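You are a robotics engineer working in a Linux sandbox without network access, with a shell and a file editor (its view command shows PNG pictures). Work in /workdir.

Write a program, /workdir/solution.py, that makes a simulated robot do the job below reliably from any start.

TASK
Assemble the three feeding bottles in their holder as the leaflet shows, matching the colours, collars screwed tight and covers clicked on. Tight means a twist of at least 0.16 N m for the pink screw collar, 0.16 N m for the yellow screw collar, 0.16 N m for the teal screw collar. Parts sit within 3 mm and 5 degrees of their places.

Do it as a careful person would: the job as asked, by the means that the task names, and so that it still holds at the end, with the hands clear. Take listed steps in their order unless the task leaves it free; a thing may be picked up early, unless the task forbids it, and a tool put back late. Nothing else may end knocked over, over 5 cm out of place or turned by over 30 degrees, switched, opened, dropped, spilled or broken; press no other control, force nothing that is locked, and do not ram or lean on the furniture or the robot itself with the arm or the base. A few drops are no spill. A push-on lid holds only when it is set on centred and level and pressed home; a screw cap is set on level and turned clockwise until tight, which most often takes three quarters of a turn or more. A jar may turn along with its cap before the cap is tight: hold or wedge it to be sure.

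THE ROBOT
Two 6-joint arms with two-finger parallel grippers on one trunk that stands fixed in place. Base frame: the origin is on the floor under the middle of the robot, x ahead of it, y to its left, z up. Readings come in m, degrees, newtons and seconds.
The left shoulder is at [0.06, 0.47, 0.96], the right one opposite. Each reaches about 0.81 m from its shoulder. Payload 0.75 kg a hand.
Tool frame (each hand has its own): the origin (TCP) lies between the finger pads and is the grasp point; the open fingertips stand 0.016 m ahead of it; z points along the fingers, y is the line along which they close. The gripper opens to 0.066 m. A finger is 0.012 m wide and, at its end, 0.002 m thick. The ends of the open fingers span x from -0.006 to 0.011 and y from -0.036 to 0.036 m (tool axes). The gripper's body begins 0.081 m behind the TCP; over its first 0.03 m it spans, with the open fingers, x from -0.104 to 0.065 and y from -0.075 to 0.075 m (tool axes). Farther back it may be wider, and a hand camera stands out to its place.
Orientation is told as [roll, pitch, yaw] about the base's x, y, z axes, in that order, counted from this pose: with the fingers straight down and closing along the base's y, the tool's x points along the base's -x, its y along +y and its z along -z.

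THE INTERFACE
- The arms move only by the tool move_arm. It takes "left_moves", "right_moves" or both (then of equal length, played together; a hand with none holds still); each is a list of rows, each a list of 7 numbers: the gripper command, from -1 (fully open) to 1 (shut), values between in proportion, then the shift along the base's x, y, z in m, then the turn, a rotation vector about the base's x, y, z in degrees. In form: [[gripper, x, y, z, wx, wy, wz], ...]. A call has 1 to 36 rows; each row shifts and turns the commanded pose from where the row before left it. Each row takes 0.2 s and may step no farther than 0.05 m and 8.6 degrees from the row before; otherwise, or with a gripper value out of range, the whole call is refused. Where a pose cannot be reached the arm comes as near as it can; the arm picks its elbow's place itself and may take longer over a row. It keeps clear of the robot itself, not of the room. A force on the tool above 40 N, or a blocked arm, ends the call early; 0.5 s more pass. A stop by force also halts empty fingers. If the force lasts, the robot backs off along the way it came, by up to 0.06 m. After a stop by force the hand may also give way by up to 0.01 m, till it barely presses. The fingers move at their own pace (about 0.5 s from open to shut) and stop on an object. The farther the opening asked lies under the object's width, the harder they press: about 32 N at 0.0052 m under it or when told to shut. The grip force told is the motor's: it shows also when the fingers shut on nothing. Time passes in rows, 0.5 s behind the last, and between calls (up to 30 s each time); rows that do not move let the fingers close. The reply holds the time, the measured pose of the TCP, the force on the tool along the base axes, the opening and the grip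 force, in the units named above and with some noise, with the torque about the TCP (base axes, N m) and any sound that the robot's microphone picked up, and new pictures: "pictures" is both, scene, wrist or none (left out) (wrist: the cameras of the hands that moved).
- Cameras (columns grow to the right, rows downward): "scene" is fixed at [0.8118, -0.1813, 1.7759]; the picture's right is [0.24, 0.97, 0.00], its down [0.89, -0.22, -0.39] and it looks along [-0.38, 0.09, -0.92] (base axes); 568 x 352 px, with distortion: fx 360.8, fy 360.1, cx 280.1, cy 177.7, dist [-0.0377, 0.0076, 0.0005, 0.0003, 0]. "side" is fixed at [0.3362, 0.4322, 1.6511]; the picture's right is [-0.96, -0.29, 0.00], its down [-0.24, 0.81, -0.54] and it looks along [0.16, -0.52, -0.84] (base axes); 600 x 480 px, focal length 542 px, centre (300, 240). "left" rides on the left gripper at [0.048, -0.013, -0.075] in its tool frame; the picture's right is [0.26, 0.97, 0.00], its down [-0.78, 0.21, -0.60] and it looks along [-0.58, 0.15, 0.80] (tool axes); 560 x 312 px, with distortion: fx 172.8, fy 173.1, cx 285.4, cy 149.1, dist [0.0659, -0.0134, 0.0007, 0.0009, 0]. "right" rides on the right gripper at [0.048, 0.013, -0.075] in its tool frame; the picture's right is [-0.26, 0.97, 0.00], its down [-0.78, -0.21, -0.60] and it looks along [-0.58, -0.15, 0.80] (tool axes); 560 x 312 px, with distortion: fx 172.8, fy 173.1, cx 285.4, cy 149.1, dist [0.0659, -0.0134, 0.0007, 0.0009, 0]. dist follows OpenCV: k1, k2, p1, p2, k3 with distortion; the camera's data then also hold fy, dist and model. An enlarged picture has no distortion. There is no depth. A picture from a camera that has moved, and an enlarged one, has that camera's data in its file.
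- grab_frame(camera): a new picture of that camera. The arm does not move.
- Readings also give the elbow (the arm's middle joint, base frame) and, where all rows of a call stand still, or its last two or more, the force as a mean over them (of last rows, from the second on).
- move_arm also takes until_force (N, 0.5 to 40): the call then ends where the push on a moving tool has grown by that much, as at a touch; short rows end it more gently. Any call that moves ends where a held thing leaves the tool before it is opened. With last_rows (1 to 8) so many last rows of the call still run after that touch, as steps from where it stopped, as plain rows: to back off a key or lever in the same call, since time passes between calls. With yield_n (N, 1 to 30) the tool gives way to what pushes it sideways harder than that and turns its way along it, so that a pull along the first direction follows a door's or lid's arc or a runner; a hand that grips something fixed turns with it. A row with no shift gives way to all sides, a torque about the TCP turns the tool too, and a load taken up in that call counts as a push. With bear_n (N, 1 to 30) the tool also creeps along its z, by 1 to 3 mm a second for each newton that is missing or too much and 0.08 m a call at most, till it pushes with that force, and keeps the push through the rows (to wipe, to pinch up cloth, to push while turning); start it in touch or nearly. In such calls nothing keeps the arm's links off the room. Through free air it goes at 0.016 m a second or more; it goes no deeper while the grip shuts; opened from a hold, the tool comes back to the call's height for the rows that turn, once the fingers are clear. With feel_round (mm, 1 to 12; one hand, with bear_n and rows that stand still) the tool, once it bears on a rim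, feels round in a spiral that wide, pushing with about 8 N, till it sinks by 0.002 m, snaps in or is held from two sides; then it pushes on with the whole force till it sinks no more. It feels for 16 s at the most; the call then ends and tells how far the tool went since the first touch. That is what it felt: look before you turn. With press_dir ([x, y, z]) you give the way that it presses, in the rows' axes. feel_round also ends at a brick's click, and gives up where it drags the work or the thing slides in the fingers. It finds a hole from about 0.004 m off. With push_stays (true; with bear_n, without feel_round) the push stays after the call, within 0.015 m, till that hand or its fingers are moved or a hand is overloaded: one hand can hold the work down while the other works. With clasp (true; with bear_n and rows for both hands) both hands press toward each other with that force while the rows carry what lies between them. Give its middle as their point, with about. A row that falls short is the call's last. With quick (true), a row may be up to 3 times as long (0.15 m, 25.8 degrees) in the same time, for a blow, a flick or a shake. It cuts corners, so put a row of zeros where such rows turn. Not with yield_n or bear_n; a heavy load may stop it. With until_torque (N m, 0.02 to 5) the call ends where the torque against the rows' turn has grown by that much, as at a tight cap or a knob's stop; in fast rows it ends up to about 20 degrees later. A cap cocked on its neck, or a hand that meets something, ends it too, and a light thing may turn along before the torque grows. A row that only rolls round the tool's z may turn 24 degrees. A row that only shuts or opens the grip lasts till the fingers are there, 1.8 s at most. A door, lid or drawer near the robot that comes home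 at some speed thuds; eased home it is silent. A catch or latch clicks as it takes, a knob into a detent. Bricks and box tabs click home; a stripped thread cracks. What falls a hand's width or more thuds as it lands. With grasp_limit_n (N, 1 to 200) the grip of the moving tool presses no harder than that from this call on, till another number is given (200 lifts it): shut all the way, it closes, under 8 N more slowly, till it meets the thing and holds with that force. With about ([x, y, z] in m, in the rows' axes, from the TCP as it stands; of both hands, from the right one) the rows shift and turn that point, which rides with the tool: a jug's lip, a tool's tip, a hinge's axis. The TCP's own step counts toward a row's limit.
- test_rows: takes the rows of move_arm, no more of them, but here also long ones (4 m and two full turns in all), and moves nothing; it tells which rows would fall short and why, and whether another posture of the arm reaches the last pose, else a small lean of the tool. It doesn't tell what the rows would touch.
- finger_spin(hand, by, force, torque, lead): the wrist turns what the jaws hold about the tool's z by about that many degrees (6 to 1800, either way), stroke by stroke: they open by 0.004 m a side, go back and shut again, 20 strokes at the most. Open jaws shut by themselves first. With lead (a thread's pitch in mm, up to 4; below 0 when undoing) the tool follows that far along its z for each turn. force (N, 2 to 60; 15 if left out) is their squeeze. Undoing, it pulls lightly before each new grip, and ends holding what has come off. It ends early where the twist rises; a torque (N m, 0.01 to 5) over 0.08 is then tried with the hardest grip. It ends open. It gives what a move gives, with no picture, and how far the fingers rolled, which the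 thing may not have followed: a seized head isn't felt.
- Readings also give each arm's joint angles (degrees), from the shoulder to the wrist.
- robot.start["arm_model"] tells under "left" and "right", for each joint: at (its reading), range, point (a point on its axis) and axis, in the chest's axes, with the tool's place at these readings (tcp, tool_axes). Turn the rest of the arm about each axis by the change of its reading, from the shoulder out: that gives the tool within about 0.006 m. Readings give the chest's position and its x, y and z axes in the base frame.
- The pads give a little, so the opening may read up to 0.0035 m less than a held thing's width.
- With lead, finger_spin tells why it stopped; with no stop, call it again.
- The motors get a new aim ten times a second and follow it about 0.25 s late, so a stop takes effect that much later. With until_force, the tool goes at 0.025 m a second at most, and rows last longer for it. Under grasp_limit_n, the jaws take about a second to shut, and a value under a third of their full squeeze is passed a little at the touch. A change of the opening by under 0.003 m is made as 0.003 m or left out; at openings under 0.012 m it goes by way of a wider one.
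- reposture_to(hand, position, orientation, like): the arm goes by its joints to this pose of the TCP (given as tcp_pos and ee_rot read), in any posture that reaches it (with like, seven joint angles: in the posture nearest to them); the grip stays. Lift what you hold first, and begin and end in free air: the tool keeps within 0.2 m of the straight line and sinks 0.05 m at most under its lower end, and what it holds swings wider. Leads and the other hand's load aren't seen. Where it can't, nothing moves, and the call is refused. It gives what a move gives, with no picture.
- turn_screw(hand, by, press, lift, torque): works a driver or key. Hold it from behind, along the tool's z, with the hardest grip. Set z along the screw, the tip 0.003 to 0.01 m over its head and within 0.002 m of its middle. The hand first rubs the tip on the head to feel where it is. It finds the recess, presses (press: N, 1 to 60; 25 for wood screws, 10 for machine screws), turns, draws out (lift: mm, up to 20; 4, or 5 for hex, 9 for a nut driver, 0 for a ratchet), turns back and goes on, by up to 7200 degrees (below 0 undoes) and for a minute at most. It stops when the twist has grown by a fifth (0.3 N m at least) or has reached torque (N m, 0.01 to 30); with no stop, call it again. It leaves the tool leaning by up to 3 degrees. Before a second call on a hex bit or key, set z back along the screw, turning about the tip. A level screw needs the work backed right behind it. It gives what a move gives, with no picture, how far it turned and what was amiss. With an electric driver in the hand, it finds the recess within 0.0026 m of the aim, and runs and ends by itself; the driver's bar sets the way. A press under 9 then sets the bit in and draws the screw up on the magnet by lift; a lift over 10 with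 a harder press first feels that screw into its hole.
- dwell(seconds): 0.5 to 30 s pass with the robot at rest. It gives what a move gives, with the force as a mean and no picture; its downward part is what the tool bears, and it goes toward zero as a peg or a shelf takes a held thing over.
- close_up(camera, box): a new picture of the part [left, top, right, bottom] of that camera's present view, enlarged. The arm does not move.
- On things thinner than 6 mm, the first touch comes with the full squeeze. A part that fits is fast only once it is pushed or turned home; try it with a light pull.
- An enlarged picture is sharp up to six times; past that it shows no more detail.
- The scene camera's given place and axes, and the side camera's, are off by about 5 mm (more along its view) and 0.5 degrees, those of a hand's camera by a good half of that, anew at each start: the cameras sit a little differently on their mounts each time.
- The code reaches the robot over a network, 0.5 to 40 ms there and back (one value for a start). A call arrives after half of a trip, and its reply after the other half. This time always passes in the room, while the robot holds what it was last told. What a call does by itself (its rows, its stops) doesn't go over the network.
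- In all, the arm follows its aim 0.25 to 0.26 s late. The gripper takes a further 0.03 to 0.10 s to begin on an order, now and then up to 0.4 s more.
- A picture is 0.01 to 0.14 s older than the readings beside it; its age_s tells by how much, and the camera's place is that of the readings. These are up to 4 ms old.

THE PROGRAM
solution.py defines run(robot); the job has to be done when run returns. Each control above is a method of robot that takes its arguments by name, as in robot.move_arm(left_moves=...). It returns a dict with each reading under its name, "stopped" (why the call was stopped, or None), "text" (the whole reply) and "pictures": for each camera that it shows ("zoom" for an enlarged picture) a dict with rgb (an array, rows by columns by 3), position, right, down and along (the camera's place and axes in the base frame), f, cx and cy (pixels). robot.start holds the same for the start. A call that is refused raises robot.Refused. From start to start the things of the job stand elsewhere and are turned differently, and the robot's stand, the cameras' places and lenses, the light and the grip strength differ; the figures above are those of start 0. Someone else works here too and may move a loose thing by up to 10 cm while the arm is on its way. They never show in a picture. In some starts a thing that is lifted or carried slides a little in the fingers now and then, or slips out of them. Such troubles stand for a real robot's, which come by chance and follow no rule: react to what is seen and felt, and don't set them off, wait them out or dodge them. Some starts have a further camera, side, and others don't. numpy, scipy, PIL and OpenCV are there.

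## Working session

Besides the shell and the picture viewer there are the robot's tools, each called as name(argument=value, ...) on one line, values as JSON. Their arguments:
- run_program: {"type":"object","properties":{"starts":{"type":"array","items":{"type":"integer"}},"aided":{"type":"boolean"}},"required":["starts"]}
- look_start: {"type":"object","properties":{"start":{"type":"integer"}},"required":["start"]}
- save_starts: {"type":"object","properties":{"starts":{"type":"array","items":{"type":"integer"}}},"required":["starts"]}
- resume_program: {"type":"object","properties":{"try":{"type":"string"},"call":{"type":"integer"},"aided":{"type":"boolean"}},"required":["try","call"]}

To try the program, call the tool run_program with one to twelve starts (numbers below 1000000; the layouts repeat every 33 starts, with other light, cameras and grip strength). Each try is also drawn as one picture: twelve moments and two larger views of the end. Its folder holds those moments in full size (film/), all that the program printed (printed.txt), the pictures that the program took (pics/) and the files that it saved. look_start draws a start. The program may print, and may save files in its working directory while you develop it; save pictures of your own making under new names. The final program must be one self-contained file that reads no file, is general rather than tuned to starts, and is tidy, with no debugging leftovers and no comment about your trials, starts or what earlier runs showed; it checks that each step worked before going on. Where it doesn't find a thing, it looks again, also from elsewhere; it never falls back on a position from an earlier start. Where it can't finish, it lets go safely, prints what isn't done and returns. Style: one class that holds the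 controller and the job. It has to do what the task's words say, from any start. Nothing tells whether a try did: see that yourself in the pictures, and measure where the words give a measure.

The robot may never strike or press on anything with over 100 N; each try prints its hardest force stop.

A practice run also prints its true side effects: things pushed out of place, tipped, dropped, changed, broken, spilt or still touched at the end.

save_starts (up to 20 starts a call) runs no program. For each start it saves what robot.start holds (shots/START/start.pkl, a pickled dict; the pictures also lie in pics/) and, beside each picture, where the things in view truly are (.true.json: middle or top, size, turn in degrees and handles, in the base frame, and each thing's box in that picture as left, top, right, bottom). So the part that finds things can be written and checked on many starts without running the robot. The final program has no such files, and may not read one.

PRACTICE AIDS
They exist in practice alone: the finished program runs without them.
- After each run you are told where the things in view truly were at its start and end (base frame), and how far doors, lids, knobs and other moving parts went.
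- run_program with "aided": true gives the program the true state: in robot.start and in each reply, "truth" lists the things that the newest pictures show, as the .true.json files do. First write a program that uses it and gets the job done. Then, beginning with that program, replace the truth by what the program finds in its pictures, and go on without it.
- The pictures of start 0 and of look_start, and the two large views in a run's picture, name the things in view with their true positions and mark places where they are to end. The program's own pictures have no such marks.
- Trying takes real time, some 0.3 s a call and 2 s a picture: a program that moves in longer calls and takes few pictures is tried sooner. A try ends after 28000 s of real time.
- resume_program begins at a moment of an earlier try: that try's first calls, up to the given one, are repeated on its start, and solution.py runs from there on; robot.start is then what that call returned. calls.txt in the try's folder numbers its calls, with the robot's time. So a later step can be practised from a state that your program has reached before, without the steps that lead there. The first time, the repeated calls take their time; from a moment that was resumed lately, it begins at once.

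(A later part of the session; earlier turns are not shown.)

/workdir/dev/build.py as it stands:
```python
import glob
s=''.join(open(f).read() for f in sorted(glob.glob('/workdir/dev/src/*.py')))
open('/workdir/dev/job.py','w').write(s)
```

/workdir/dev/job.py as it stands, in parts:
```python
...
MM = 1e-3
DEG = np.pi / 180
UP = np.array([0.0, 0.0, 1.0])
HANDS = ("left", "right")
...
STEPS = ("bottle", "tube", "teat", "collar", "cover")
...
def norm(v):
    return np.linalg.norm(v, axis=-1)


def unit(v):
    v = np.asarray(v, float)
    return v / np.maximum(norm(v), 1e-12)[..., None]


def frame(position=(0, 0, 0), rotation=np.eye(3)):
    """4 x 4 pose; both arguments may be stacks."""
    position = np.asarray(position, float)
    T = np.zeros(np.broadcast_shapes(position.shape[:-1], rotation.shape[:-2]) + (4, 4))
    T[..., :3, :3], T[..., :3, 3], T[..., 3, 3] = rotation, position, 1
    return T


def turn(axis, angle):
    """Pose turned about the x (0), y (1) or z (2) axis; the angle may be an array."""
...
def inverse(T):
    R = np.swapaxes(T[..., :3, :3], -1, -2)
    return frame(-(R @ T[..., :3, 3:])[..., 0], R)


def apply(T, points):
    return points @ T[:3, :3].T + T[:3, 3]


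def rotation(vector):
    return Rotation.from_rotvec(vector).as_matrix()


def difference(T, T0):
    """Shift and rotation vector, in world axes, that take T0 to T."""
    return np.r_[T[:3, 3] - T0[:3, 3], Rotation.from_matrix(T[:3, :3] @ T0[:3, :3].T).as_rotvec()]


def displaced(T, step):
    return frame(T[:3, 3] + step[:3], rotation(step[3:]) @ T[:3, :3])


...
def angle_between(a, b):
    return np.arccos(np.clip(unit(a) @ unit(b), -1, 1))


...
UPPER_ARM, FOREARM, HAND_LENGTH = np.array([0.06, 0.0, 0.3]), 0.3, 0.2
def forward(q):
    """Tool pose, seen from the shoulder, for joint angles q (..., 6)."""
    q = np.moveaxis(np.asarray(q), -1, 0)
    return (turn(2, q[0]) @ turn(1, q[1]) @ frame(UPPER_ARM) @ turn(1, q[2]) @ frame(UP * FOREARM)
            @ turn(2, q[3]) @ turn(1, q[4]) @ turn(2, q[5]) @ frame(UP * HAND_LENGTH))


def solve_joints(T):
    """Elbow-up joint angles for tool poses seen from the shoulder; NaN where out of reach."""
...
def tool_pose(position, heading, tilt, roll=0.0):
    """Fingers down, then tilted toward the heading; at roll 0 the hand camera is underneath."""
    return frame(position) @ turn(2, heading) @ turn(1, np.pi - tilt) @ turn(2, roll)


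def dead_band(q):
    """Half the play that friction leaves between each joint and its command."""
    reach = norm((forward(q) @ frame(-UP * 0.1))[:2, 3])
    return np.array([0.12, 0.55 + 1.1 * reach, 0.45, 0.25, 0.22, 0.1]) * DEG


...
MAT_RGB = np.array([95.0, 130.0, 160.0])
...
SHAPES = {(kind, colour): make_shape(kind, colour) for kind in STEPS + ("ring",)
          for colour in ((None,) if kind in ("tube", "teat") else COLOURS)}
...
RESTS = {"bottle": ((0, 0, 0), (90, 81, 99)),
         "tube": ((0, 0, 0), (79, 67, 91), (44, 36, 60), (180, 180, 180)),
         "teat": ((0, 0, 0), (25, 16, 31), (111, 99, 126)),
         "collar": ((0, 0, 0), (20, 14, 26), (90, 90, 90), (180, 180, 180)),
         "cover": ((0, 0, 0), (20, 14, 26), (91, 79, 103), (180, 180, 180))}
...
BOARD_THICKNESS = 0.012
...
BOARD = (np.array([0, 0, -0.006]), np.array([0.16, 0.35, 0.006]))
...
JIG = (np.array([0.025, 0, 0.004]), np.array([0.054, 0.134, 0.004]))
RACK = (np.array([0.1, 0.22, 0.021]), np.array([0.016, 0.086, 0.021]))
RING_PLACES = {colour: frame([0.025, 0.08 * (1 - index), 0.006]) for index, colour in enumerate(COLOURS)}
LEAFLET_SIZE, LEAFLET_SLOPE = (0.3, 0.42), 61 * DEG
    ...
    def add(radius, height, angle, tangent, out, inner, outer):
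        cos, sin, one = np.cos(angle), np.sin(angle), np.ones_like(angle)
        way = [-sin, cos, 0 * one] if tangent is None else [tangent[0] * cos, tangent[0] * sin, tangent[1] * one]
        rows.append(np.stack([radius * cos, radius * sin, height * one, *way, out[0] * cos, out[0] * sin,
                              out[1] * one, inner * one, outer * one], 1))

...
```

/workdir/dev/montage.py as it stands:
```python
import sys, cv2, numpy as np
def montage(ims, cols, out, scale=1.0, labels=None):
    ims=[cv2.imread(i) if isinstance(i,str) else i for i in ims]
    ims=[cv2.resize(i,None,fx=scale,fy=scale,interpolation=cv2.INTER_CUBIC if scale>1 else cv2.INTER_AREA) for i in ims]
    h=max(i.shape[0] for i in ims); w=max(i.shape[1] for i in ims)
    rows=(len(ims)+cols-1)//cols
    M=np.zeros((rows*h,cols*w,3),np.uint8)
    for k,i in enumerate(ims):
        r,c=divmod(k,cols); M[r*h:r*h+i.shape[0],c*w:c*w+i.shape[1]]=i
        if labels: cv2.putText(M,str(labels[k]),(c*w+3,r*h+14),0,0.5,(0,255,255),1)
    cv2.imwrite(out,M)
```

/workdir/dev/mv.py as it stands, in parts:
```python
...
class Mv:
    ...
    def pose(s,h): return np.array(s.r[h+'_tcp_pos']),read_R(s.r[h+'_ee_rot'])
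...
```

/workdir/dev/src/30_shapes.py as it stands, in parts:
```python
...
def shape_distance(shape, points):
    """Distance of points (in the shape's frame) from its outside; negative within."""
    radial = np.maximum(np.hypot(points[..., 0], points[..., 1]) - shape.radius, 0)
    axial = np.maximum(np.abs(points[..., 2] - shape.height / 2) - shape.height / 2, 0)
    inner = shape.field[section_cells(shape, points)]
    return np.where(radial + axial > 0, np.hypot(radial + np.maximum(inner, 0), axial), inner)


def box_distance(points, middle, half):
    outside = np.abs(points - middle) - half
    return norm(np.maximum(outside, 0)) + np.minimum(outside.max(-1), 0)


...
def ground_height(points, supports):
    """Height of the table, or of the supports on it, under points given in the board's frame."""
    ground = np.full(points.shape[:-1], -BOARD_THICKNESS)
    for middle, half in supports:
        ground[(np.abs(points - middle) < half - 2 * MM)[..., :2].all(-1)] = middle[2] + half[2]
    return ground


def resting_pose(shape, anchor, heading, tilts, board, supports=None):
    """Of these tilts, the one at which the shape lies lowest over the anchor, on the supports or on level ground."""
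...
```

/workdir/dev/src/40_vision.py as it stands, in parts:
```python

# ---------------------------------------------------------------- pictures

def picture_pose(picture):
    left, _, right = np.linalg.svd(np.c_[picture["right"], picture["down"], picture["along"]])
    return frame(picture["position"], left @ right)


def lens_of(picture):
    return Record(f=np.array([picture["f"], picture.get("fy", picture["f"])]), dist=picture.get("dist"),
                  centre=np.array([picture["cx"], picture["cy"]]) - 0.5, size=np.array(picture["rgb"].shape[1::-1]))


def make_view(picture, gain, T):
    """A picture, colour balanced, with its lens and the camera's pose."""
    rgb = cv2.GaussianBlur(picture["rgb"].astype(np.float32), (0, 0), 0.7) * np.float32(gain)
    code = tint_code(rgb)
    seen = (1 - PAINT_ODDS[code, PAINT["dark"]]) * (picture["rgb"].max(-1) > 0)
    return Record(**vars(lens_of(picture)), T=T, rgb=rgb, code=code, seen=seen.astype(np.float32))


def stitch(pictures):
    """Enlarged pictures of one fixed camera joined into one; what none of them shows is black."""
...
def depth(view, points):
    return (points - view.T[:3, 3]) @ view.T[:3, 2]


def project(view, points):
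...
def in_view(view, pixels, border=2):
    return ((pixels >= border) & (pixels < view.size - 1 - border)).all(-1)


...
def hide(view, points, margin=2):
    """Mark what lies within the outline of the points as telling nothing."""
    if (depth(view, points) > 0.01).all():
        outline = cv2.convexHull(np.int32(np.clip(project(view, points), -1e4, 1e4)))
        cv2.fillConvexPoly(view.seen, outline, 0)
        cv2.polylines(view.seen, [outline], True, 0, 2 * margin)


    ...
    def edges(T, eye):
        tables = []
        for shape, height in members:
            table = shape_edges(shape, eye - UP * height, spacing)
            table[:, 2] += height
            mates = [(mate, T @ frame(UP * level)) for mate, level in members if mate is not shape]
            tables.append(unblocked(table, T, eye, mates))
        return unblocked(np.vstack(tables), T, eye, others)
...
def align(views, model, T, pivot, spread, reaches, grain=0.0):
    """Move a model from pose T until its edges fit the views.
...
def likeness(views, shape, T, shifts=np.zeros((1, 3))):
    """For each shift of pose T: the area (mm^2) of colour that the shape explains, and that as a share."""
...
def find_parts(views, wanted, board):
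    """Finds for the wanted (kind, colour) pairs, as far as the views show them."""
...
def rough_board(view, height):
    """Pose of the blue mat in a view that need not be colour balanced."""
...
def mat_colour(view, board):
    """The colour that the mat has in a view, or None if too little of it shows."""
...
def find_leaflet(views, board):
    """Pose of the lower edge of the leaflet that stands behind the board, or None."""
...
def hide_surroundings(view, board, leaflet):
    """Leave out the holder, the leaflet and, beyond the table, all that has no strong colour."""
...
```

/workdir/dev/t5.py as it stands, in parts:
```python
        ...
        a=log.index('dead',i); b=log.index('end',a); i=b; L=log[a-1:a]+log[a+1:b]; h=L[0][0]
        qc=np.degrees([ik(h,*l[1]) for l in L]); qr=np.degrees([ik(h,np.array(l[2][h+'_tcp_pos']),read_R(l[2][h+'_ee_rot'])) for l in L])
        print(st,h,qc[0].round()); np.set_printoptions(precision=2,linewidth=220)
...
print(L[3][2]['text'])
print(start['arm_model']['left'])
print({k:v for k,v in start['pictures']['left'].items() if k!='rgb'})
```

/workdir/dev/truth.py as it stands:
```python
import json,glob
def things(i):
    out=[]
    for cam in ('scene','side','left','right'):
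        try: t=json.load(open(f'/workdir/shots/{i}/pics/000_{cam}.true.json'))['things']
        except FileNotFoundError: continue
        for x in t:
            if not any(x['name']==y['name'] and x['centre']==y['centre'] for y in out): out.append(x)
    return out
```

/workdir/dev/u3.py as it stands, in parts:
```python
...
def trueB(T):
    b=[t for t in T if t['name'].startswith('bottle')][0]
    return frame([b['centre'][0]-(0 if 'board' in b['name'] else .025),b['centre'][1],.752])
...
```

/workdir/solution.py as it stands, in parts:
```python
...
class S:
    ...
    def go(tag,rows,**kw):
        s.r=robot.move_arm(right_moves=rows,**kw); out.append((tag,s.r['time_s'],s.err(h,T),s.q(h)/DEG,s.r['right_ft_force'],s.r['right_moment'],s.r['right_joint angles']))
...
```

```bash
cd /workdir/dev/src; cat > 50_hand.py <<'E'


# ---------------------------------------------------------------- the gripper and its grasps

FULL_GAP = 0.066
# Sections of a finger (mm, tool frame): z, x from and to, and y from and to beyond half the gap.
FINGER = np.array([(-70, -20, 22, 3, 25), (-35, -22, 27, 2, 25), (0, -11, 13, 0, 9), (16, -6, 6.5, 0, 2.5)])
# Boxes (mm, tool frame) round the rail, the two camera housings and the wrist.
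HAND_BOXES = (((-28, -76, -112), (33, 76, -74)), ((-106, -24, -130), (-56, 24, -76)), ((38, -26, -97), (66, 26, -72)),
              ((-56, -26, -180), (26, 26, -112)), ((-36, -36, -235), (36, 36, -180)))
# Where each kind of part is taken (mm): height on its axis, how far ahead of the TCP that lies, its width there.
GRIPS = {"bottle": ((72, 3, 50), (55, 3, 50), (72, 9, 50)), "tube": ((77.5, 9, 36.2),), "teat": ((11, 9, 30.2),),
         "collar": ((12, 9, 47.2),), "cover": ((22, 4, 45.4), (22, 9, 45.4))}
# For each kind (mm): its place above the bottle's foot, and how far over that place it clears what is there,
# is lined up for the last time, and is let go.
SEATS = {"bottle": (0, 40, 31, 0), "tube": (29.8, 90, 22, 10), "teat": (108.6, 24, 13, 1),
         "collar": (94.4, 70, 26, 5), "cover": (111.4, 54, 12, 3)}


def hand_points(gap):
    """Points on the gripper's outside (tool frame), each with the room it needs and how much its room counts."""
    fingers = []
    for z in (16, 11, 5, -2, -10, -18, -26, -35, -46, -58, -70):
        x0, x1, y0, y1 = (np.interp(z, FINGER[:, 0], FINGER[:, k]) for k in range(1, 5))
        fingers += [(x, side * (y + gap / MM / 2), z) for x in np.linspace(x0, x1, 3 if z > -15 else 5)
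                    for y in (y0, y1) for side in (1, -1)]
    body = []
    for low, high in HAND_BOXES:
        grid = np.stack(np.meshgrid(*(np.linspace(a, b, int((b - a) / 17) + 2) for a, b in zip(low, high))), -1)
        body.append(grid[((grid == low) | (grid == high)).any(-1)])
    points = np.vstack([fingers, *body]) * MM
    behind = 0.016 - points[:, 2]
    return np.c_[points, np.interp(behind, (0, 0.08), (MM, 4 * MM)), np.interp(behind, (0.01, 0.04), (4, 1))]


def grasps(kind):
    """Tool poses in the part's frame, but for a turn about its axis, with their slant from its top and side."""
    rows = [(height * MM, ahead * MM, slant * DEG, roll) for height, ahead, _ in GRIPS[kind]
            for slant in range(0, 181, 5) for roll in (0, np.pi)]
    height, ahead, slant, roll = np.array(rows).T
    poses = tool_pose(UP * height[:, None], 0, slant, roll) @ frame(-UP * ahead[:, None])
    return poses, slant, roll == 0


def strain(q):
    """How awkward postures are: about 1 for each joint near a limit or a singularity, infinite beyond."""
    waist, shoulder, elbow, twist, pitch, roll = np.moveaxis(q / DEG, -1, 0)
    near = np.stack([(52 - elbow) / 14, (elbow - 128) / 20, (38 - pitch) / 14, (pitch - 90) / 20, (shoulder - 52) / 14,
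                     (np.abs(waist) - 90) / 20, (np.abs(twist) - 90) / 45, (np.abs(roll) - 100) / 45])
    cost = (np.maximum(near, 0) ** 2).sum(0) + 0.15 * ((twist / 90) ** 2 + (roll / 90) ** 2)
    return np.where((near < 1.15).all(0), cost, np.inf)


def backed_off(T, distance):
    """Tool poses drawn back half along the fingers and half upward."""
    return frame(unit(UP - T[..., :3, 2]) * distance) @ T
E
cat > 60_job.py <<'E'


# ---------------------------------------------------------------- the controller and the job

class BottleJob:
    """Finds the parts, calibrates both arms with their cameras, and assembles the bottles step by step."""

    TABLE_HEIGHT_GUESS = 0.75
    PARKED = np.array([45, -35, 128, 0, 80, 0]) * DEG
    CARRY_GRIP = 14
    TURNS = turn(2, np.arange(0, 360, 7.5) * DEG)

    def __init__(self, robot):
        self.robot, self.reading = robot, robot.start
        self.arms = [self.make_arm(hand) for hand in HANDS]
        self.fixed_cameras = [Record(name=name, lens=lens_of(picture), T=picture_pose(picture), gain=None)
                              for name, picture in robot.start["pictures"].items() if name not in HANDS]
        self.board = self.leaflet = None
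        self.loose = []
        self.stacks = {colour: [] for colour in COLOURS}

    def make_arm(self, hand):
        model = self.robot.start["arm_model"][hand]
        shoulder = np.add(self.robot.start["chest position"], model["point"][1])
        picture = self.robot.start["pictures"][hand]
        arm = Record(name=hand, side=np.sign(shoulder[1]), shoulder=shoulder, lens=lens_of(picture), gain=np.ones(3),
                     errors=np.zeros(15), sightings=[], gap=FULL_GAP, held=None, grasp=None)
        arm.mount = inverse(self.read_pose(arm)) @ picture_pose(picture)
        arm.aim = self.joints(arm)
        return arm

    def note(self, *words):
        pass

    # ---- where the arms are

    def read_pose(self, arm):
        turned = Rotation.from_euler("xyz", self.reading[arm.name + "_ee_rot"], degrees=True).as_matrix()
        return frame(self.reading[arm.name + "_tcp_pos"], turned @ np.diag([-1.0, 1, -1]))

    def joints(self, arm):
        return solve_joints(frame(-arm.shoulder) @ self.read_pose(arm))

    def tool(self, arm, q=None, errors=None):
        """The tool's true pose for joint readings q (default: the present ones)."""
        errors = arm.errors if errors is None else errors
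        return frame(arm.shoulder + errors[6:9]) @ forward((self.joints(arm) if q is None else q) + errors[:6])

    def joints_for(self, arm, T):
        return solve_joints(frame(-arm.shoulder - arm.errors[6:9]) @ T) - arm.errors[:6]

    def camera_mount(self, arm, errors=None):
        errors = arm.errors if errors is None else errors
        return arm.mount @ frame(errors[9:12], rotation(errors[12:]))

    def finger_gap(self, arm):
        return self.reading[arm.name + "_finger_gap"]

    # ---- motion

    def follow(self, arm, path, **options):
        """Lead the joints along a path, commanding each beyond its friction. Returns why it stopped, or None."""
        last = self.joints(arm)
        lead = np.clip(arm.aim - last, -dead_band(last), dead_band(last))
        aim, rows = forward(last + lead), []
        grip = float(np.clip(1 - 2 * arm.gap / FULL_GAP, -1, 1))
        for q in path:
            lead = np.clip(lead + 10 * (q - last), -dead_band(q), dead_band(q))
            last, arm.aim = q, q + lead
            step = difference(forward(arm.aim), aim)
            count = int(max(norm(step[:3]) / 0.049, norm(step[3:]) / (8.5 * DEG))) + 1
            rows += [[grip, *(step[:3] / count).tolist(), *(step[3:] / count / DEG).tolist()]] * count
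            aim = forward(arm.aim)
        for first in range(0, len(rows), 36):
            self.reading = self.robot.move_arm(**{arm.name + "_moves": rows[first:first + 36]}, **options)
            if self.reading["stopped"]:
                arm.aim = self.joints(arm)
                self.note("stopped:", self.reading["stopped"])
                return self.reading["stopped"]
        return None

    def move_joints(self, arm, corners, pace=1.0):
        """Go through joint-space corners, easing in and out."""
        corners = [self.joints(arm), *corners]
        path = np.vstack([np.linspace(a, b, 25) for a, b in zip(corners, corners[1:])])
        poses = forward(path)
        steps = np.array([difference(a, b) for a, b in zip(poses[1:], poses)])
        cost = np.max([norm(steps[:, :3]) / 0.042, norm(steps[:, 3:]) / (7.5 * DEG),
                       np.abs(np.diff(path, axis=0)).max(1) / (9 * DEG)], 0) / pace
        rows = np.r_[0, np.cumsum(cost + 1e-6)]
        speeds = np.r_[0.4, 0.75, np.ones(max(int(rows[-1] - 1.5), 0)), 0.7, 0.4, 0.15]
        marks = np.cumsum(speeds) / speeds.sum() * rows[-1]
        return self.follow(arm, np.array([np.interp(marks, rows, joint) for joint in path.T]).T)

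    def move_line(self, arm, T, step=0.012, **options):
        start = self.tool(arm)
        way = difference(T, start)
        count = int(max(norm(way[:3]) / step, norm(way[3:]) / (4 * DEG))) + 1
        path = self.joints_for(arm, np.array([displaced(start, way * k / count) for k in range(1, count + 1)]))
        if np.isnan(path).any():
            raise RuntimeError("a pose is out of reach")
        return self.follow(arm, path, **options)

    def settle(self, arm, T, sideways=0.8 * MM, upright=2 * MM, tries=4):
        """Correct until the tool is within these distances of T."""
        for _ in range(tries):
            error = difference(self.tool(arm), T)
            if norm(error[:2]) < sideways and abs(error[2]) < upright and norm(error[3:]) < 1.2 * DEG:
                break
            self.move_line(arm, T)

    def set_gap(self, arm, gap, **options):
        arm.gap = gap
        self.reading = self.robot.move_arm(**{arm.name + "_moves": [[1 - 2 * gap / FULL_GAP] + [0.0] * 6]}, **options)

    def travel(self, arm, goal):
        """Go to a posture by the lowest way that keeps clear of everything."""
        for other in self.arms:
            if other is not arm:
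                self.park(other)
        self.go_clear(arm, goal)

    def park(self, arm):
        goal = self.PARKED * [arm.side, 1, 1, 1, 1, 1]
        if np.abs(self.joints(arm) - goal).max() > 6 * DEG:
            self.go_clear(arm, goal)

    def go_clear(self, arm, goal):
        start = self.joints(arm)
        routes = [[goal]] if self.board is None else [
            [self.raised(arm, start, up), self.raised(arm, goal, down), goal]
            for up, down in ((0, 0), (0.04, 0.04), (0.09, 0.03), (0.03, 0.09), (0.09, 0.09), (0.15, 0.08),
                             (0.08, 0.15), (0.16, 0.16), (0.24, 0.24))]
        best = (-np.inf, routes[0])
        for route in routes if self.board is not None else ():
            corners = [start, *route]
            path = np.vstack([np.linspace(a, b, int(np.abs(b - a).max() / (1.5 * DEG)) + 2)
                              for a, b in zip(corners, corners[1:])])
            poses = self.tool(arm, path)
            room = self.clearance(poses, self.moving_points(arm), cap=0.04)
            away = [norm(poses[:, :3, 3] - poses[end, :3, 3]) for end in (0, -1)]
            wanted = np.min([np.full(len(room), 0.025), room[0] - 2 * MM + 0.2 * away[0],
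                             room[-1] - 2 * MM + 0.2 * away[1]], 0)
            best = max(best, ((room - wanted).min(), route), key=lambda option: option[0])
            if best[0] >= 0:
                break
        if self.move_joints(arm, best[1], 0.8 if arm.held else 1.0):
            raise RuntimeError("the arm was stopped on its way")

    def raised(self, arm, q, height):
        """The posture with the tool that much higher, drawn toward the shoulder if need be."""
        T = frame(UP * height) @ self.tool(arm, q)
        inward = unit((arm.shoulder - T[:3, 3] + HAND_LENGTH * T[:3, 2]) * [1, 1, 0])
        options = self.joints_for(arm, frame(inward * np.arange(0, 0.2, 0.01)[:, None]) @ T)
        usable = np.flatnonzero(options[:, 2] >= min(q[2], 50 * DEG) - DEG)
        if height == 0 or not len(usable):
            return q
        higher = options[usable[0]]
        if higher[4] < 22 * DEG or np.abs(higher - q)[3:].max() > 45 * DEG:
            higher[3:] = q[3:]
        return higher

    # ---- keeping clear

    def ring_pose(self, colour):
        return self.board @ RING_PLACES[colour]

    def bodies(self, without=()):
        """Shape and pose of every ring and every part that no hand holds."""
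        parts = self.loose + [part for stack in self.stacks.values() for part in stack]
        return ([(SHAPES["ring", colour], self.ring_pose(colour)) for colour in COLOURS]
                + [(part.shape, part.T) for part in parts if not any(part is other for other in without)])

    def moving_points(self, arm):
        if not arm.held:
            return hand_points(max(arm.gap, 0))
        load = apply(inverse(arm.grasp), arm.held.shape.skin[::2])
        return np.vstack([hand_points(self.finger_gap(arm)), np.c_[load, np.tile([0, 1], (len(load), 1))]])

    def clearance(self, poses, points, bodies=None, cap=0.02):
        """For each pose, the least room that the points (with their needs and weights) have to spare."""
        world = (points[:, :3] @ np.swapaxes(poses[:, :3, :3], 1, 2) + poses[:, None, :3, 3]).reshape(-1, 3)
        local = apply(inverse(self.board), world)
        room = local[:, 2] + BOARD_THICKNESS
        low = np.flatnonzero(local[:, 2] < 2 * RACK[1][2] + cap + 0.005)
        for box in (BOARD, JIG, RACK):
            room[low] = np.minimum(room[low], box_distance(local[low], *box))
        if self.leaflet is not None:
            far = np.flatnonzero(local[:, 0] > 0.1)
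            sheet = apply(inverse(self.leaflet @ turn(1, -LEAFLET_SLOPE)), world[far])
            half = np.array([*LEAFLET_SIZE, 0.1]) / 2
            room[far] = np.minimum(room[far], box_distance(sheet, half * [1, 0, -1], half) - 0.004)
        near = np.flatnonzero(world[:, 0] < 0.25)
        for arm in self.arms:
            for middle, half in ((arm.shoulder, (0.11, 0.11, 0.05)), (arm.shoulder * [1, 0, 0.5], (0.12, 0.62, 0.37))):
                room[near] = np.minimum(room[near], box_distance(world[near], middle, half))
        low = np.flatnonzero(local[:, 2] < 0.17 + cap)
        x, y = world[low, 0].copy(), world[low, 1].copy()
        for shape, T in self.bodies() if bodies is None else bodies:
            middle = apply(T, shape.middle)
            span = shape.radius + shape.height / 2 * np.abs(T[:2, 2]) + cap + 0.005
            near = low[(np.abs(x - middle[0]) < span[0]) & (np.abs(y - middle[1]) < span[1])]
            room[near] = np.minimum(room[near], shape_distance(shape, apply(inverse(T), world[near])))
        return np.minimum(((room.reshape(len(poses), -1) - points[:, 3]) * points[:, 4]).min(1), cap)

    # ---- cameras

    def enlarged(self, camera, box):
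        box = np.clip(box, 0, np.tile(camera.lens.size, 2))
        return self.robot.close_up(camera=camera.name, box=box.round(1).tolist())["pictures"]["zoom"]

    def whole_picture(self, camera):
        return self.robot.grab_frame(camera=camera.name)["pictures"][camera.name]

    def hand_view(self, arm, points=None, margin=0.012):
        """A view from the hand's camera, enlarged round the points if any are given. It carries the tool's pose."""
        if points is None:
            picture = self.whole_picture(arm)
        else:
            camera = Record(**vars(arm.lens), T=self.tool(arm) @ self.camera_mount(arm))
            pixels = np.clip(project(camera, points), 0, camera.size)
            border = margin * camera.f[0] / max(np.median(depth(camera, points)), 0.05) + 4
            half = camera.size / 2 * np.clip(((np.ptp(pixels, axis=0) + 2 * border) / camera.size).max(), 0.22, 1)
            middle = np.clip((pixels.min(0) + pixels.max(0)) / 2, half, camera.size - half)
            picture = self.enlarged(arm, np.r_[middle - half, middle + half])
        q = solve_joints(frame(-arm.shoulder) @ picture_pose(picture) @ inverse(arm.mount))
        view = make_view(picture, arm.gain, self.tool(arm, q) @ self.camera_mount(arm))
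        view.q, view.tool, view.picture = q, self.tool(arm, q), picture
        return view

    def register(self, view, spread, reaches):
        """Correct a view's camera pose on the board's edges. Returns the fit."""
        fit = align([view], board_edges, self.board, apply(inverse(self.board), view.T[:3, 3]), spread, reaches)
        fit.camera = self.board @ inverse(fit.T) @ view.T
        return fit

    def find_board(self):
        """Take the board as the measure of all things, and place the fixed cameras by it."""
        views = []
        for camera in self.fixed_cameras:
            picture = self.whole_picture(camera)
            view = make_view(picture, 1, camera.T)
            guess = rough_board(view, self.TABLE_HEIGHT_GUESS) if self.board is None else self.board
            colour = mat_colour(view, guess)
            if colour is None:
                continue
            view = make_view(picture, MAT_RGB / colour, camera.T)
            fit = align([view], board_edges, guess, np.zeros(3), [0.02, 0.02, 0.03, 0.012, 0.012, 0.05],
                        [10, 7, 5, 3, 2, 2])
            self.note("board", camera.name, fit.support, fit.count)
            if fit.support > 0.35:
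                if self.board is None:
                    self.board = frame(fit.T[:3, 3]) @ turn(2, np.arctan2(fit.T[1, 0], fit.T[0, 0]))
                view.T = camera.T = self.board @ inverse(fit.T) @ camera.T
                camera.gain = MAT_RGB / colour
                views.append(view)
        self.fixed_cameras = [camera for camera in self.fixed_cameras if camera.gain is not None]
        if not views:
            raise RuntimeError("the work board is not to be seen")
        self.leaflet = find_leaflet(views, self.board)

    def overview(self, camera):
        """The table round the board in one sharp view, joined from enlarged pictures."""
        lens = Record(**vars(camera.lens), T=camera.T)
        area = apply(self.board, np.moveaxis(np.mgrid[-0.21:0.38:0.02, -0.6:0.61:0.02, -0.01:0.12:0.11], 0, -1))
        pixels = project(lens, area.reshape(-1, 3))
        pixels = pixels[in_view(lens, pixels)]
        zoom = np.clip(900 * norm(camera.T[:3, 3] - self.board[:3, 3]) / lens.f[0], 1.5, 3.5)
        tile = lens.size / zoom
        low, high = pixels.min(0), np.maximum(pixels.max(0) - tile, pixels.min(0))
        pictures = []
        for corner in np.stack(np.meshgrid(*(np.linspace(a, b, int(np.ceil((b - a) / (0.94 * size))) + 1)
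                                             for a, b, size in zip(low, high, tile))), -1).reshape(-1, 2):
            if ((pixels > corner + 6) & (pixels < corner + tile - 6)).all(1).any():
                pictures.append(self.enlarged(camera, np.r_[corner, corner + tile]))
        view = make_view(stitch(pictures), camera.gain, camera.T)
        view.T = camera.T = self.register(view, [0.004] * 3 + [0.004] * 3, [5, 3, 2, 2]).camera
        hide_surroundings(view, self.board, self.leaflet)
        return view

    def still_wanted(self):
        return [(kind, None if kind in ("tube", "teat") else colour)
                for colour in COLOURS for kind in STEPS[len(self.stacks[colour]):]]

    def survey(self):
        """With both arms out of the way, find all the parts that are not yet in the holder."""
        for arm in self.arms:
            self.park(arm)
        views = [self.overview(camera) for camera in self.fixed_cameras]
        for view in views:
            for stack in self.stacks.values():
                for part in stack:
                    hide(view, apply(part.T, part.shape.skin))
        self.loose = find_parts(views, self.still_wanted(), self.board)
        return views

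    # ---- calibration

    def calibrate(self, arm):
        """Learn where the arm truly is from how its camera sees the board in several postures."""
        colours = []
        for x, y, z, tilt, swing, roll in ((-0.1, 0.2, 0.24, 0, 0, 0), (-0.12, 0.08, 0.21, 10, -30, -50),
                                           (-0.12, 0.1, 0.2, 35, -25, -130), (-0.15, 0.05, 0.2, 25, 0, 0),
                                           (-0.1, 0.1, 0.2, 35, 20, 40), (-0.1, 0.22, 0.22, 20, 35, 70),
                                           (-0.05, 0.15, 0.21, 45, 15, 140)):
            place = apply(self.board, np.array([x, arm.side * y, z]))
            outward = (place - arm.shoulder) * [1, 1, 0]
            T = tool_pose(place, np.arctan2(outward[1], outward[0]) + arm.side * swing * DEG, tilt * DEG,
                          arm.side * roll * DEG)
            options = self.joints_for(arm, frame(-outward * np.arange(0, 0.4, 0.02)[:, None]) @ T)
            usable = np.flatnonzero(options[:, 2] > 45 * DEG)
            if not len(usable):
                continue
            self.travel(arm, options[usable[0]])
            view = self.hand_view(arm)
            colour = mat_colour(make_view(view.picture, 1, view.T), self.board)
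            if colour is not None:
                colours.append(colour)
                arm.gain = MAT_RGB / np.median(colours, 0)
                self.add_sighting(arm, view)
        if len(arm.sightings) < 4:
            raise RuntimeError(f"the {arm.name} hand's camera does not make out the board")

    def add_sighting(self, arm, seen):
        """Add a view of the board to the arm's calibration."""
        fits = []
        for nod, pan in ((0, 0), (0.05, 0), (-0.05, 0), (0, 0.05), (0, -0.05))[:1 if len(arm.sightings) > 3 else 5]:
            view = make_view(seen.picture, arm.gain, seen.T @ turn(0, nod) @ turn(1, pan))
            fits.append(self.register(view, [0.02] * 3 + [0.06] * 3, [20, 14, 10, 6, 4, 3, 2, 2]))
        fit = max(fits, key=lambda fit: fit.count)
        self.note("sighting", arm.name, fit.count, fit.support, difference(fit.camera, seen.T) / np.repeat([MM, DEG], 3))
        if fit.count < 100 or fit.support < 0.4:
            return
        covariance = np.linalg.inv(fit.information) + np.diag(np.repeat([0.8 * MM, 0.15 * DEG], 3) ** 2)
        arm.sightings.append((seen.q, fit.camera, np.linalg.inv(np.linalg.cholesky(covariance))))
        spread = np.r_[np.array([1.5, 1.5, 1.5, 3, 3, 3]) * DEG, [0.015] * 3, [0.003] * 3, [0.35 * DEG] * 3]

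        def misfit(scaled):
            errors = scaled * spread
            mount = self.camera_mount(arm, errors)
            return np.concatenate([scaled] + [weight @ difference(self.tool(arm, q, errors) @ mount, camera)
                                              for q, camera, weight in arm.sightings])

        arm.errors = least_squares(misfit, arm.errors / spread, loss="soft_l1", f_scale=2).x * spread
E
cat > 70_plan.py <<'E'

    # ---- choosing grasps

    def rate(self, arm, T, holds, gap, bodies=None, lifts=(0,), turns=None):
        """Cost of each grasp (columns) at each turn about the axis (rows) of a part at pose T, and the tool poses.

        The tool must also reach the poses lifts higher. Without bodies, only the ground is kept clear of.
        """
        poses = (T @ (self.TURNS if turns is None else turns))[:, None] @ holds
        cost = np.where(poses[..., 2, 2] < 0.05, 0.0, np.inf)
        if abs(T[2, 2]) < 0.8:
            cost += (poses[..., 2, 1] / 0.3) ** 2
        cost[np.abs(poses[..., 2, 1]) > 0.55] = np.inf
        for lift in lifts:
            usable = np.isfinite(cost)
            cost[usable] += strain(self.joints_for(arm, frame(UP * lift) @ poses[usable])) / len(lifts)
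        points = hand_points(gap)
        usable = np.isfinite(cost)
        ground = self.board[2, 3] + ground_height(apply(inverse(self.board), T[:3, 3]), (BOARD,))
        lowest = (poses[usable][:, 2] @ np.c_[points[:, :3], np.ones(len(points))].T).min(1)
        cost[usable] += np.where(lowest > ground - (0 if bodies is None else BOARD_THICKNESS), 0, np.inf)
        usable = np.isfinite(cost)
        if bodies is not None and usable.any():
            chunks = np.array_split(poses[usable], usable.sum() // 150 + 1)
            room = np.concatenate([np.minimum(self.clearance(chunk, points, bodies, 0.012),
                                              self.clearance(backed_off(chunk, 0.025), points, bodies, 0.012))
                                   for chunk in chunks])
            cost[usable] += np.where(room > 0, 2 * (1 - room / 0.012) ** 2, np.inf)
        return cost, poses

    def seat_pose(self, kind, colour):
        return self.ring_pose(colour) @ frame(UP * SEATS[kind][0] * MM)

    def open_gap(self, kind, margin):
        return min(GRIPS[kind][0][2] * MM + 2 * margin, FULL_GAP)

    def rate_seat(self, arm, kind, colour, holds, extra=()):
        _, clear, _, drop = np.array(SEATS[kind]) * MM
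        return self.rate(arm, frame(UP * drop) @ self.seat_pose(kind, colour), holds, self.open_gap(kind, 0.005),
                         self.bodies() + list(extra), (0, clear - drop))

    def seat_costs(self, arm, kind, colour, extra=()):
        """For each grasp, the cost of setting the part into its place with it."""
        holds, slant, camera_under = grasps(kind)
        cost = np.full(len(holds), np.inf)
        usable = camera_under & (slant > 17 * DEG) & (slant < 82 * DEG)
        cost[usable] = self.rate_seat(arm, kind, colour, holds[usable], extra)[0].min(0)
        return cost + ((slant - 35 * DEG) / (45 * DEG)) ** 2

    def pick_costs(self, arm, part, T, usable, careful=True):
        """For each of the usable grasps, the cost of taking the part from pose T with it, and the tool's pose."""
        holds = grasps(part.kind)[0]
        cost, poses = np.full(len(holds), np.inf), np.zeros_like(holds)
        if usable.any():
            bodies = self.bodies([part]) + [(part.shape, T)] if careful else None
            costs, options = self.rate(arm, T, holds[usable], self.open_gap(part.kind, 0.008), bodies, (0, 0.03))
            cost[usable], poses[usable] = costs.min(0), options[costs.argmin(0), np.arange(usable.sum())]
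        return cost, poses

    def free_spots(self, part):
        """Places on the mat, between the arms, with room round them."""
        spots = apply(self.board, np.moveaxis(np.mgrid[-0.125:0.0:0.02, -0.3:0.31:0.02, 0:1], 0, -1).reshape(-1, 3))
        room = box_distance(apply(inverse(self.board), spots), *JIG) + 0.01
        for shape, T in self.bodies([part]):
            room = np.minimum(room, norm((spots[:, None] - apply(T, shape.skin[::5]))[..., :2]).min(1))
        chosen = []
        for index in np.argsort(np.abs(spots[:, 1]) * 0.1 - np.minimum(room, 0.075)):
            if room[index] > part.shape.radius + 0.012 and all(norm(spots[index] - spot) > 0.055 for spot in chosen):
                chosen.append(spots[index])
        return chosen[:7]

    def stances(self, part, lying):
        """Ways to set a part down on the mat: its pose at rest, its pose as it is let go, and a cost."""
        kind, shape, result = part.kind, part.shape, []
        lie = next(tilt for tilt, _, _ in RESTS[kind] if tilt > 60)
        for spot in self.free_spots(part):
            if lying:
                for heading in np.arange(0, 360, 20) * DEG:
                    T = resting_pose(shape, spot, heading, [lie], self.board)
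                    T = frame((spot - apply(T, shape.middle)) * [1, 1, 0]) @ T
                    result.append((T, T, 1.0))
            elif kind != "tube":
                T = frame(spot)
                result.append((T, T, 0.0))
                for lean in {"teat": (15, 30), "collar": (15, 30), "cover": (12,)}.get(kind, ()):
                    result += [(T, resting_pose(shape, spot, heading, [lean], self.board), lean / 12)
                               for heading in np.arange(0, 360, 45) * DEG]
        return result

    def rate_stance(self, arm, part, T, holds, careful):
        """Costs and tool poses for setting the part down at pose T."""
        bodies = self.bodies([part]) if careful else None
        cost, poses = self.rate(arm, T, holds, self.open_gap(part.kind, 0.005), bodies, (0, 0.03))
        if careful:
            skin = apply(T, part.shape.skin[::3])
            local = apply(inverse(self.board), skin)
            room = min([shape_distance(shape, apply(inverse(pose), skin)).min() for shape, pose in bodies]
                       + [box_distance(local, *JIG).min(), -box_distance(local * [1, 1, 0], 0, BOARD[1] + UP).max() + 0.008])
            cost += np.inf if room < 0.008 else 0
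        return cost, poses

    def best_stance(self, part, offers, finishes):
        """The best way to set the part down so that some arm can then take it to its place.

        offers: (arm, grasps, their costs so far); finishes: (arm, cost of seating with each grasp).
        Returns (cost, arm, index of the grasp, tool pose at letting go, pose at rest), or None.
        """
        def onward(T, careful):
            key = (T.tobytes(), careful)
            if key not in known:
                known[key] = min((self.pick_costs(arm, part, T, np.isfinite(cost), careful)[0] + cost).min()
                                 for arm, cost in finishes)
            return known[key]

        def judge(stance, arm, holds, before, careful):
            rest, release, cost = stance
            cost += min(onward(rest, careful), 30)
            costs, poses = self.rate_stance(arm, part, release, holds, careful)
            best = np.unravel_index(np.argmin(costs + before), costs.shape)
            return cost + (costs + before)[best], arm, best[1], poses[best], rest

        known, best = {}, None
        for lying in (False, True):
            rough = [(judge(stance, *offer, False)[0], stance, offer)
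                     for stance in self.stances(part, lying) for offer in offers]
            for cost, stance, offer in sorted(rough, key=lambda option: option[0])[:14]:
                if cost < (best[0] if best else np.inf):
                    option = judge(stance, *offer, True)
                    if option[0] < (best[0] if best else np.inf):
                        best = option
            if best and best[0] < 8:
                break
        return best

    def plan_pick(self, part, colour, arms=None, direct_only=False):
        """How to take a part that is meant for a ring: arm, tool pose, cost, and whether it can go there directly."""
        holds = grasps(part.kind)[0]
        finishes = [(arm, self.seat_costs(arm, part.kind, colour)) for arm in self.arms]
        plans = []
        for arm, finish in finishes:
            if arms is None or any(arm is other for other in arms):
                cost, poses = self.pick_costs(arm, part, part.T, np.isfinite(finish))
                best = np.argmin(cost + finish)
                plans.append(Record(arm=arm, pose=poses[best], cost=(cost + finish)[best], direct=True))
        if min(plan.cost for plan in plans) > 4.5 and not direct_only:
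            offers, pick_poses = [], {}
            for plan in plans:
                cost, poses = self.pick_costs(plan.arm, part, part.T, np.ones(len(holds), bool))
                usable = cost < min(cost.min() + 4, np.inf)
                if usable.any():
                    offers.append((plan.arm, holds[usable], cost[usable]))
                    pick_poses[plan.arm.name] = poses[usable]
            stance = self.best_stance(part, offers, finishes) if offers else None
            if stance:
                cost, arm, index = stance[:3]
                plans.append(Record(arm=arm, pose=pick_poses[arm.name][index], cost=cost + 3, direct=False,
                                    rest=stance[4]))
        best = min(plans, key=lambda plan: plan.cost)
        return best if np.isfinite(best.cost) else None
E
cd ..; python build.py; cat > u4.py <<'E'
# layouts from native start pictures + truth -> v/layouts.pkl
from u3 import *
from truth import things
out={}
for i in range(33):
    s=pickle.load(open(f'../shots/{i}/start.pkl','rb')); T=things(i); B=trueB(T); V=[]
    for cam in ('scene','side'):
        p=s['pictures'][cam]; v=make_view(p,1,picture_pose(p)); v=make_view(p,MAT_RGB/mat_colour(v,B),v.T)
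        fit=align([v],board_edges,B,np.zeros(3),[.02,.02,.03,.012,.012,.02],[10,7,5,3,2,2]); v.T=B@inverse(fit.T)@v.T; V.append(v)
    Lf=find_leaflet(V,B); parts=[]
    for t in T:
        if t['name'].startswith('bottle'): continue
        k=key(t['name']); sh=SHAPES[k]
        P=[frame(t['centre'])@turn(2,h)@turn(1,t['tilt']*DEG)@frame(-sh.middle) for h in np.arange(0,360,6)*DEG]
        P=P[int(np.argmax([likeness(V,sh,x)[0][0] for x in P]))]; parts.append((k,P))
    out[i]=(B,Lf,parts); print(i,len(parts),None if Lf is None else (difference(Lf,B)[[0,1,5]]/[1,1,DEG]),end=';')
pickle.dump(out,open('v/layouts.pkl','wb'))
E
time python u4.py
```

```text
0 15 [ 0.21  0.08 -2.  ];1 15 [ 0.23  -0.104 10.   ];2 15 [ 0.2   -0.128 -4.   ];3 15 [ 0.21  -0.048  4.   ];4 15 [ 0.2   0.08 -2.  ];5 15 [ 0.21  -0.072  0.   ];6 15 [ 0.235 -0.016 12.   ];7 15 [ 0.24  -0.008 10.   ];8 15 [ 0.24  -0.064  6.   ];9 15 [ 0.22  -0.016  8.   ];10 15 [0.22  0.008 6.   ];11 15 [ 0.24  -0.016 -4.   ];12 15 [ 0.22  -0.032 -8.   ];13 15 [ 0.235  0.032 10.   ];14 15 [ 0.235  0.    -6.   ];15 15 [ 0.23   0.048 10.   ];16 15 [ 0.215 -0.112 -2.   ];17 15 [ 0.21 -0.04 -4.  ];18 15 [ 0.23  -0.008  6.   ];19 15 [ 0.23   0.072 -4.   ];20 15 [ 0.24  -0.008  4.   ];21 15 [ 0.215  0.08  -4.   ];22 15 [0.235 0.    6.   ];23 15 [0.235 0.024 8.   ];24 15 [ 0.225  0.08  -4.   ];25 15 [ 0.2   -0.048  4.   ];26 15 [ 0.235  0.016 12.   ];27 15 [ 0.235  0.032 -4.   ];28 15 [0.225 0.008 2.   ];29 15 [  0.23    0.104 -12.   ];30 15 [ 0.225  0.032 -6.   ];31 15 [ 0.195 -0.048  4.   ];32 15 [ 0.22   0.024 -4.   ];
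real	1m21.838s
user	1m17.285s
sys	0m3.919s
```

```bash
cd /workdir/dev
cat > u5.py <<'E'
from job import *
import pickle,time,sys
np.set_printoptions(precision=1,suppress=True,linewidth=200)
L=pickle.load(open('v/layouts.pkl','rb'))
def mk(i):
    j=BottleJob(Record(start=pickle.load(open(f'../shots/{i}/start.pkl','rb')))); j.board,j.leaflet,parts=L[i]
    j.loose=[Record(kind=k[0],colour=k[1],shape=SHAPES[k],T=T) for k,T in parts]; return j
if __name__=='__main__':
  for i in map(int,sys.argv[1:]):
    j=mk(i); t0=time.time(); o=f'{i} B{j.board[0,3]:.3f},{j.board[1,3]:.3f}:'
    for kind in STEPS:
        o+=f'\n  {kind}:'
        for c in (COLOURS[::-1] if kind in('bottle','tube') else COLOURS):
            P=[p for p in j.loose if p.kind==kind and p.colour in(None,c)]; p=P[0]; T0=p.T; o+=f' | t{np.degrees(np.arccos(p.T[2,2])):.0f}'
            for n in range(3):
                pl=j.plan_pick(p,c)
                if pl is None: o+=f' FAIL{p.T[:2,3]*100}'; break
                o+=f" {pl.arm.name[0]}{np.degrees(angle_between(pl.pose[:3,2],-p.T[:3,2])):.0f}/{pl.cost:.1f}"
                if pl.direct: break
                p.T=pl.rest; o+='>'+('U' if p.T[2,2]>.9 else 'L')
            j.loose=[x for x in j.loose if x is not p]; p.T=j.seat_pose(kind,c); j.stacks[c].append(p)
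    print(o,' (%.0f s)'%(time.time()-t0),flush=True)
E
export OMP_NUM_THREADS=1 OPENBLAS_NUM_THREADS=1; (timeout 500 python u5.py 0 5 7 > v/a.txt 2>&1 &  timeout 500 python u5.py 16 18 26 > v/b.txt 2>&1; wait); cat v/a.txt v/b.txt
```

```text
0 B0.535,-0.095:
  bottle: | t0 l0/3.1>U r25/0.1 | t0 r35/0.1 | t0 l40/0.3
  tube: | t79 FAIL[69.1 15.6] | t44 l75/4.2 | t79 l105/6.6>L l45/0.2
  teat: | t0 r35/2.1 | t111 r75/1.4 | t0 r20/1.5
  collar: | t0 r35/1.6 | t0 r25/0.6 | t0 r20/0.6
  cover: | t0 r35/1.0 | t20 r30/0.1 | t0 r25/0.1  (3 s)
5 B0.435,-0.095:
  bottle: | t90 l60/3.4 | t0 r40/0.3 | t90 l55/0.8
  tube: | t79 r80/3.3 | t88 l50/2.5 | t79 l50/1.6
  teat: | t0 r20/1.5 | t0 r20/1.5 | t0 r20/1.9
  collar: | t19 r20/0.2 | t0 r20/1.0 | t0 r20/0.7
  cover: | t0 r25/0.2 | t91 r55/1.7 | t0 r25/0.2  (2 s)
7 B0.585,-0.045:
  bottle: | t0 l20/3.1>U r35/0.1 | t0 l55/3.2 | t0 l40/0.4
  tube: | t79 l100/9.6>L r35/5.1 | t79 l65/3.5 | t79 l45/0.9
  teat: | t0 r55/4.4 | t0 r20/7.6>U r40/1.8 | t0 r25/1.6
  collar: | t0 r60/4.4 | t0 r45/1.3 | t0 r30/0.9
  cover: | t0 r40/4.5>U l45/0.3 | t0 r40/0.9 | t0 r30/0.1  (3 s)
16 B0.435,0.005:
  bottle: | t0 l35/0.3 | t0 l20/0.3 | t0 l25/0.1
  tube: | t79 l105/4.2>L l40/0.1 | t79 l100/6.3>L l35/0.1 | t79 l40/0.3
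  teat: | t0 r5/4.2>U l20/0.9 | t0 r20/1.5 | t0 r20/1.3
  collar: | t0 r35/2.4 | t0 r25/0.8 | t0 r20/0.5
  cover: | t0 r40/0.3 | t0 r20/0.9 | t0 r25/0.3  (4 s)
18 B0.585,-0.045:
  bottle: | t90 l50/3.4>U r30/0.0 | t0 l55/2.8 | t0 l40/0.4
  tube: | t79 r45/3.2 | t88 FAIL[69.4 26.7] | t72 l45/0.2
  teat: | t111 r75/1.9 | t0 r35/2.7 | t0 r25/1.9
  collar: | t0 r60/3.9 | t0 r40/1.9 | t0 r30/0.9
  cover: | t0 r60/2.0 | t0 r40/0.5 | t0 r30/0.1  (1 s)
26 B0.485,0.055:
  bottle: | t0 l30/0.2 | t0 l25/0.2 | t90 l120/5.1>L l50/0.5
  tube: | t79 l35/0.1 | t0 l25/0.1 | t79 l90/4.6>L l40/0.2
  teat: | t0 r5/4.2>U l20/0.8 | t0 r35/2.5 | t0 r20/1.7
  collar: | t0 r0/3.3>U l20/0.3 | t0 l20/0.6 | t0 r25/0.9
  cover: | t0 l30/0.1 | t0 r40/0.4 | t0 r25/0.3  (5 s)
```

```bash
cd /workdir/dev; cat > u6.py <<'E'
from job import *
import pickle
np.set_printoptions(precision=2,suppress=True,linewidth=200)
o=pickle.load(open('../runs/008_start49/log.pkl','rb'))
D={'rad+':[.7,.7,0],'rad-':[-.7,-.7,0],'tan+':[-.35,.35,0],'tan-':[.35,-.35,0],'dn':[0,0,-1]}
T=forward(o[0][3]*DEG); A=[];Bq=[]
for t,ts,e,q,f,m,j in o:
    if t in D: T=frame(np.array(D[t])*MM)@T
    q=q*DEG; T0=forward(q); J=np.array([difference(forward(q+x*1e-6),T0)/1e-6 for x in np.eye(6)]).T
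    A.append(J.T@np.r_[f,m]); Bq.append(solve_joints(T)-q)
A=np.array(A);Bq=np.array(Bq)
for j in range(6):
    c=np.polyfit(Bq[:,j],A[:,j],1); print(j,'k',c[0].round(1),'corr',np.corrcoef(A[:,j],Bq[:,j])[0,1].round(2),'tau range',np.percentile(A[:,j],[3,97]),'lag range',np.percentile(Bq[:,j],[3,97])/DEG)
print(np.c_[A[::4,:5],Bq[::4,:5]/DEG])
E
python u6.py
```

```text
0 k -52.5 corr -0.21 tau range [-1.02  0.87] lag range [-0.25  0.17]
1 k -13.4 corr -0.32 tau range [-1.04  1.32] lag range [-2.82 -0.05]
2 k -166.1 corr -0.82 tau range [-2.3   2.59] lag range [-0.07  1.32]
3 k 8.9 corr 0.34 tau range [-0.16  0.13] lag range [-0.37  0.25]
4 k 201.5 corr 0.79 tau range [-1.6   1.64] lag range [-0.56  0.12]
5 k 2.9 corr 0.43 tau range [-0.06  0.05] lag range [-0.48  0.32]
[[-0.16 -0.92  0.09 -0.07  0.36 -0.   -0.    0.    0.   -0.  ]
 [ 0.3  -0.93  0.03 -0.    0.36  0.01 -0.07  0.   -0.19 -0.  ]
 [ 0.33 -0.55  0.16  0.03  0.32 -0.06 -0.19  0.1   0.06  0.01]
 [ 0.13  0.32  2.2  -0.16  1.4  -0.02 -0.27 -0.06 -0.29  0.02]
 [ 0.32  0.98  2.56 -0.15  1.54 -0.01 -0.55  0.47 -0.18 -0.21]
 [ 0.92  0.55  2.33 -0.02  1.55 -0.03 -0.4   0.25 -0.05 -0.09]
 [-0.02  1.07  2.69 -0.19  1.63 -0.02 -0.47  0.11 -0.09  0.12]
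 [-0.11 -1.12 -1.63  0.1  -0.82 -0.09 -1.02  1.07  0.24 -0.31]
 [-0.7  -0.62 -1.92 -0.   -1.2  -0.09 -2.    1.47  0.2  -0.63]
 [ 0.    0.69 -1.56  0.09 -1.24 -0.1  -2.82  1.38  0.19 -0.56]
 [-0.14  0.24 -2.1   0.09 -1.48 -0.09 -2.89  1.09 -0.08 -0.51]
 [ 0.01  1.25 -0.71  0.05 -0.78 -0.02 -2.69  0.83 -0.14 -0.34]
 [-1.18  1.5  -0.07 -0.17 -0.52  0.17 -2.56  0.73 -0.31 -0.33]
 [-0.98  0.65 -1.1  -0.07 -0.96  0.18 -2.53  0.78 -0.39 -0.44]
 [-1.13  0.02 -1.86  0.01 -1.31  0.12 -2.44  0.7  -0.2  -0.37]
 [-0.49  0.87 -0.7  -0.02 -0.71 -0.04 -2.35  0.69 -0.04 -0.28]
 [ 0.36  0.65 -0.66  0.07 -0.62 -0.18 -2.26  0.65  0.05 -0.19]
 [ 0.19  1.36  0.53 -0.07 -0.03 -0.26 -2.1   0.52  0.2  -0.06]
 [ 0.52  0.05 -1.36  0.16 -0.93 -0.22 -2.04  0.52 -0.08  0.01]
 [-0.18  0.21 -0.99 -0.   -0.73 -0.19 -1.88  0.7   0.08 -0.32]
 [-0.21 -0.5  -1.85  0.09 -1.07 -0.15 -1.65  0.95  0.17 -0.46]
 [ 0.1  -0.71 -1.46  0.1  -0.72 -0.15 -1.4   1.05  0.17 -0.5 ]
 [-0.49 -1.15 -1.91  0.07 -0.98 -0.13 -1.21  0.96  0.07 -0.41]]
```

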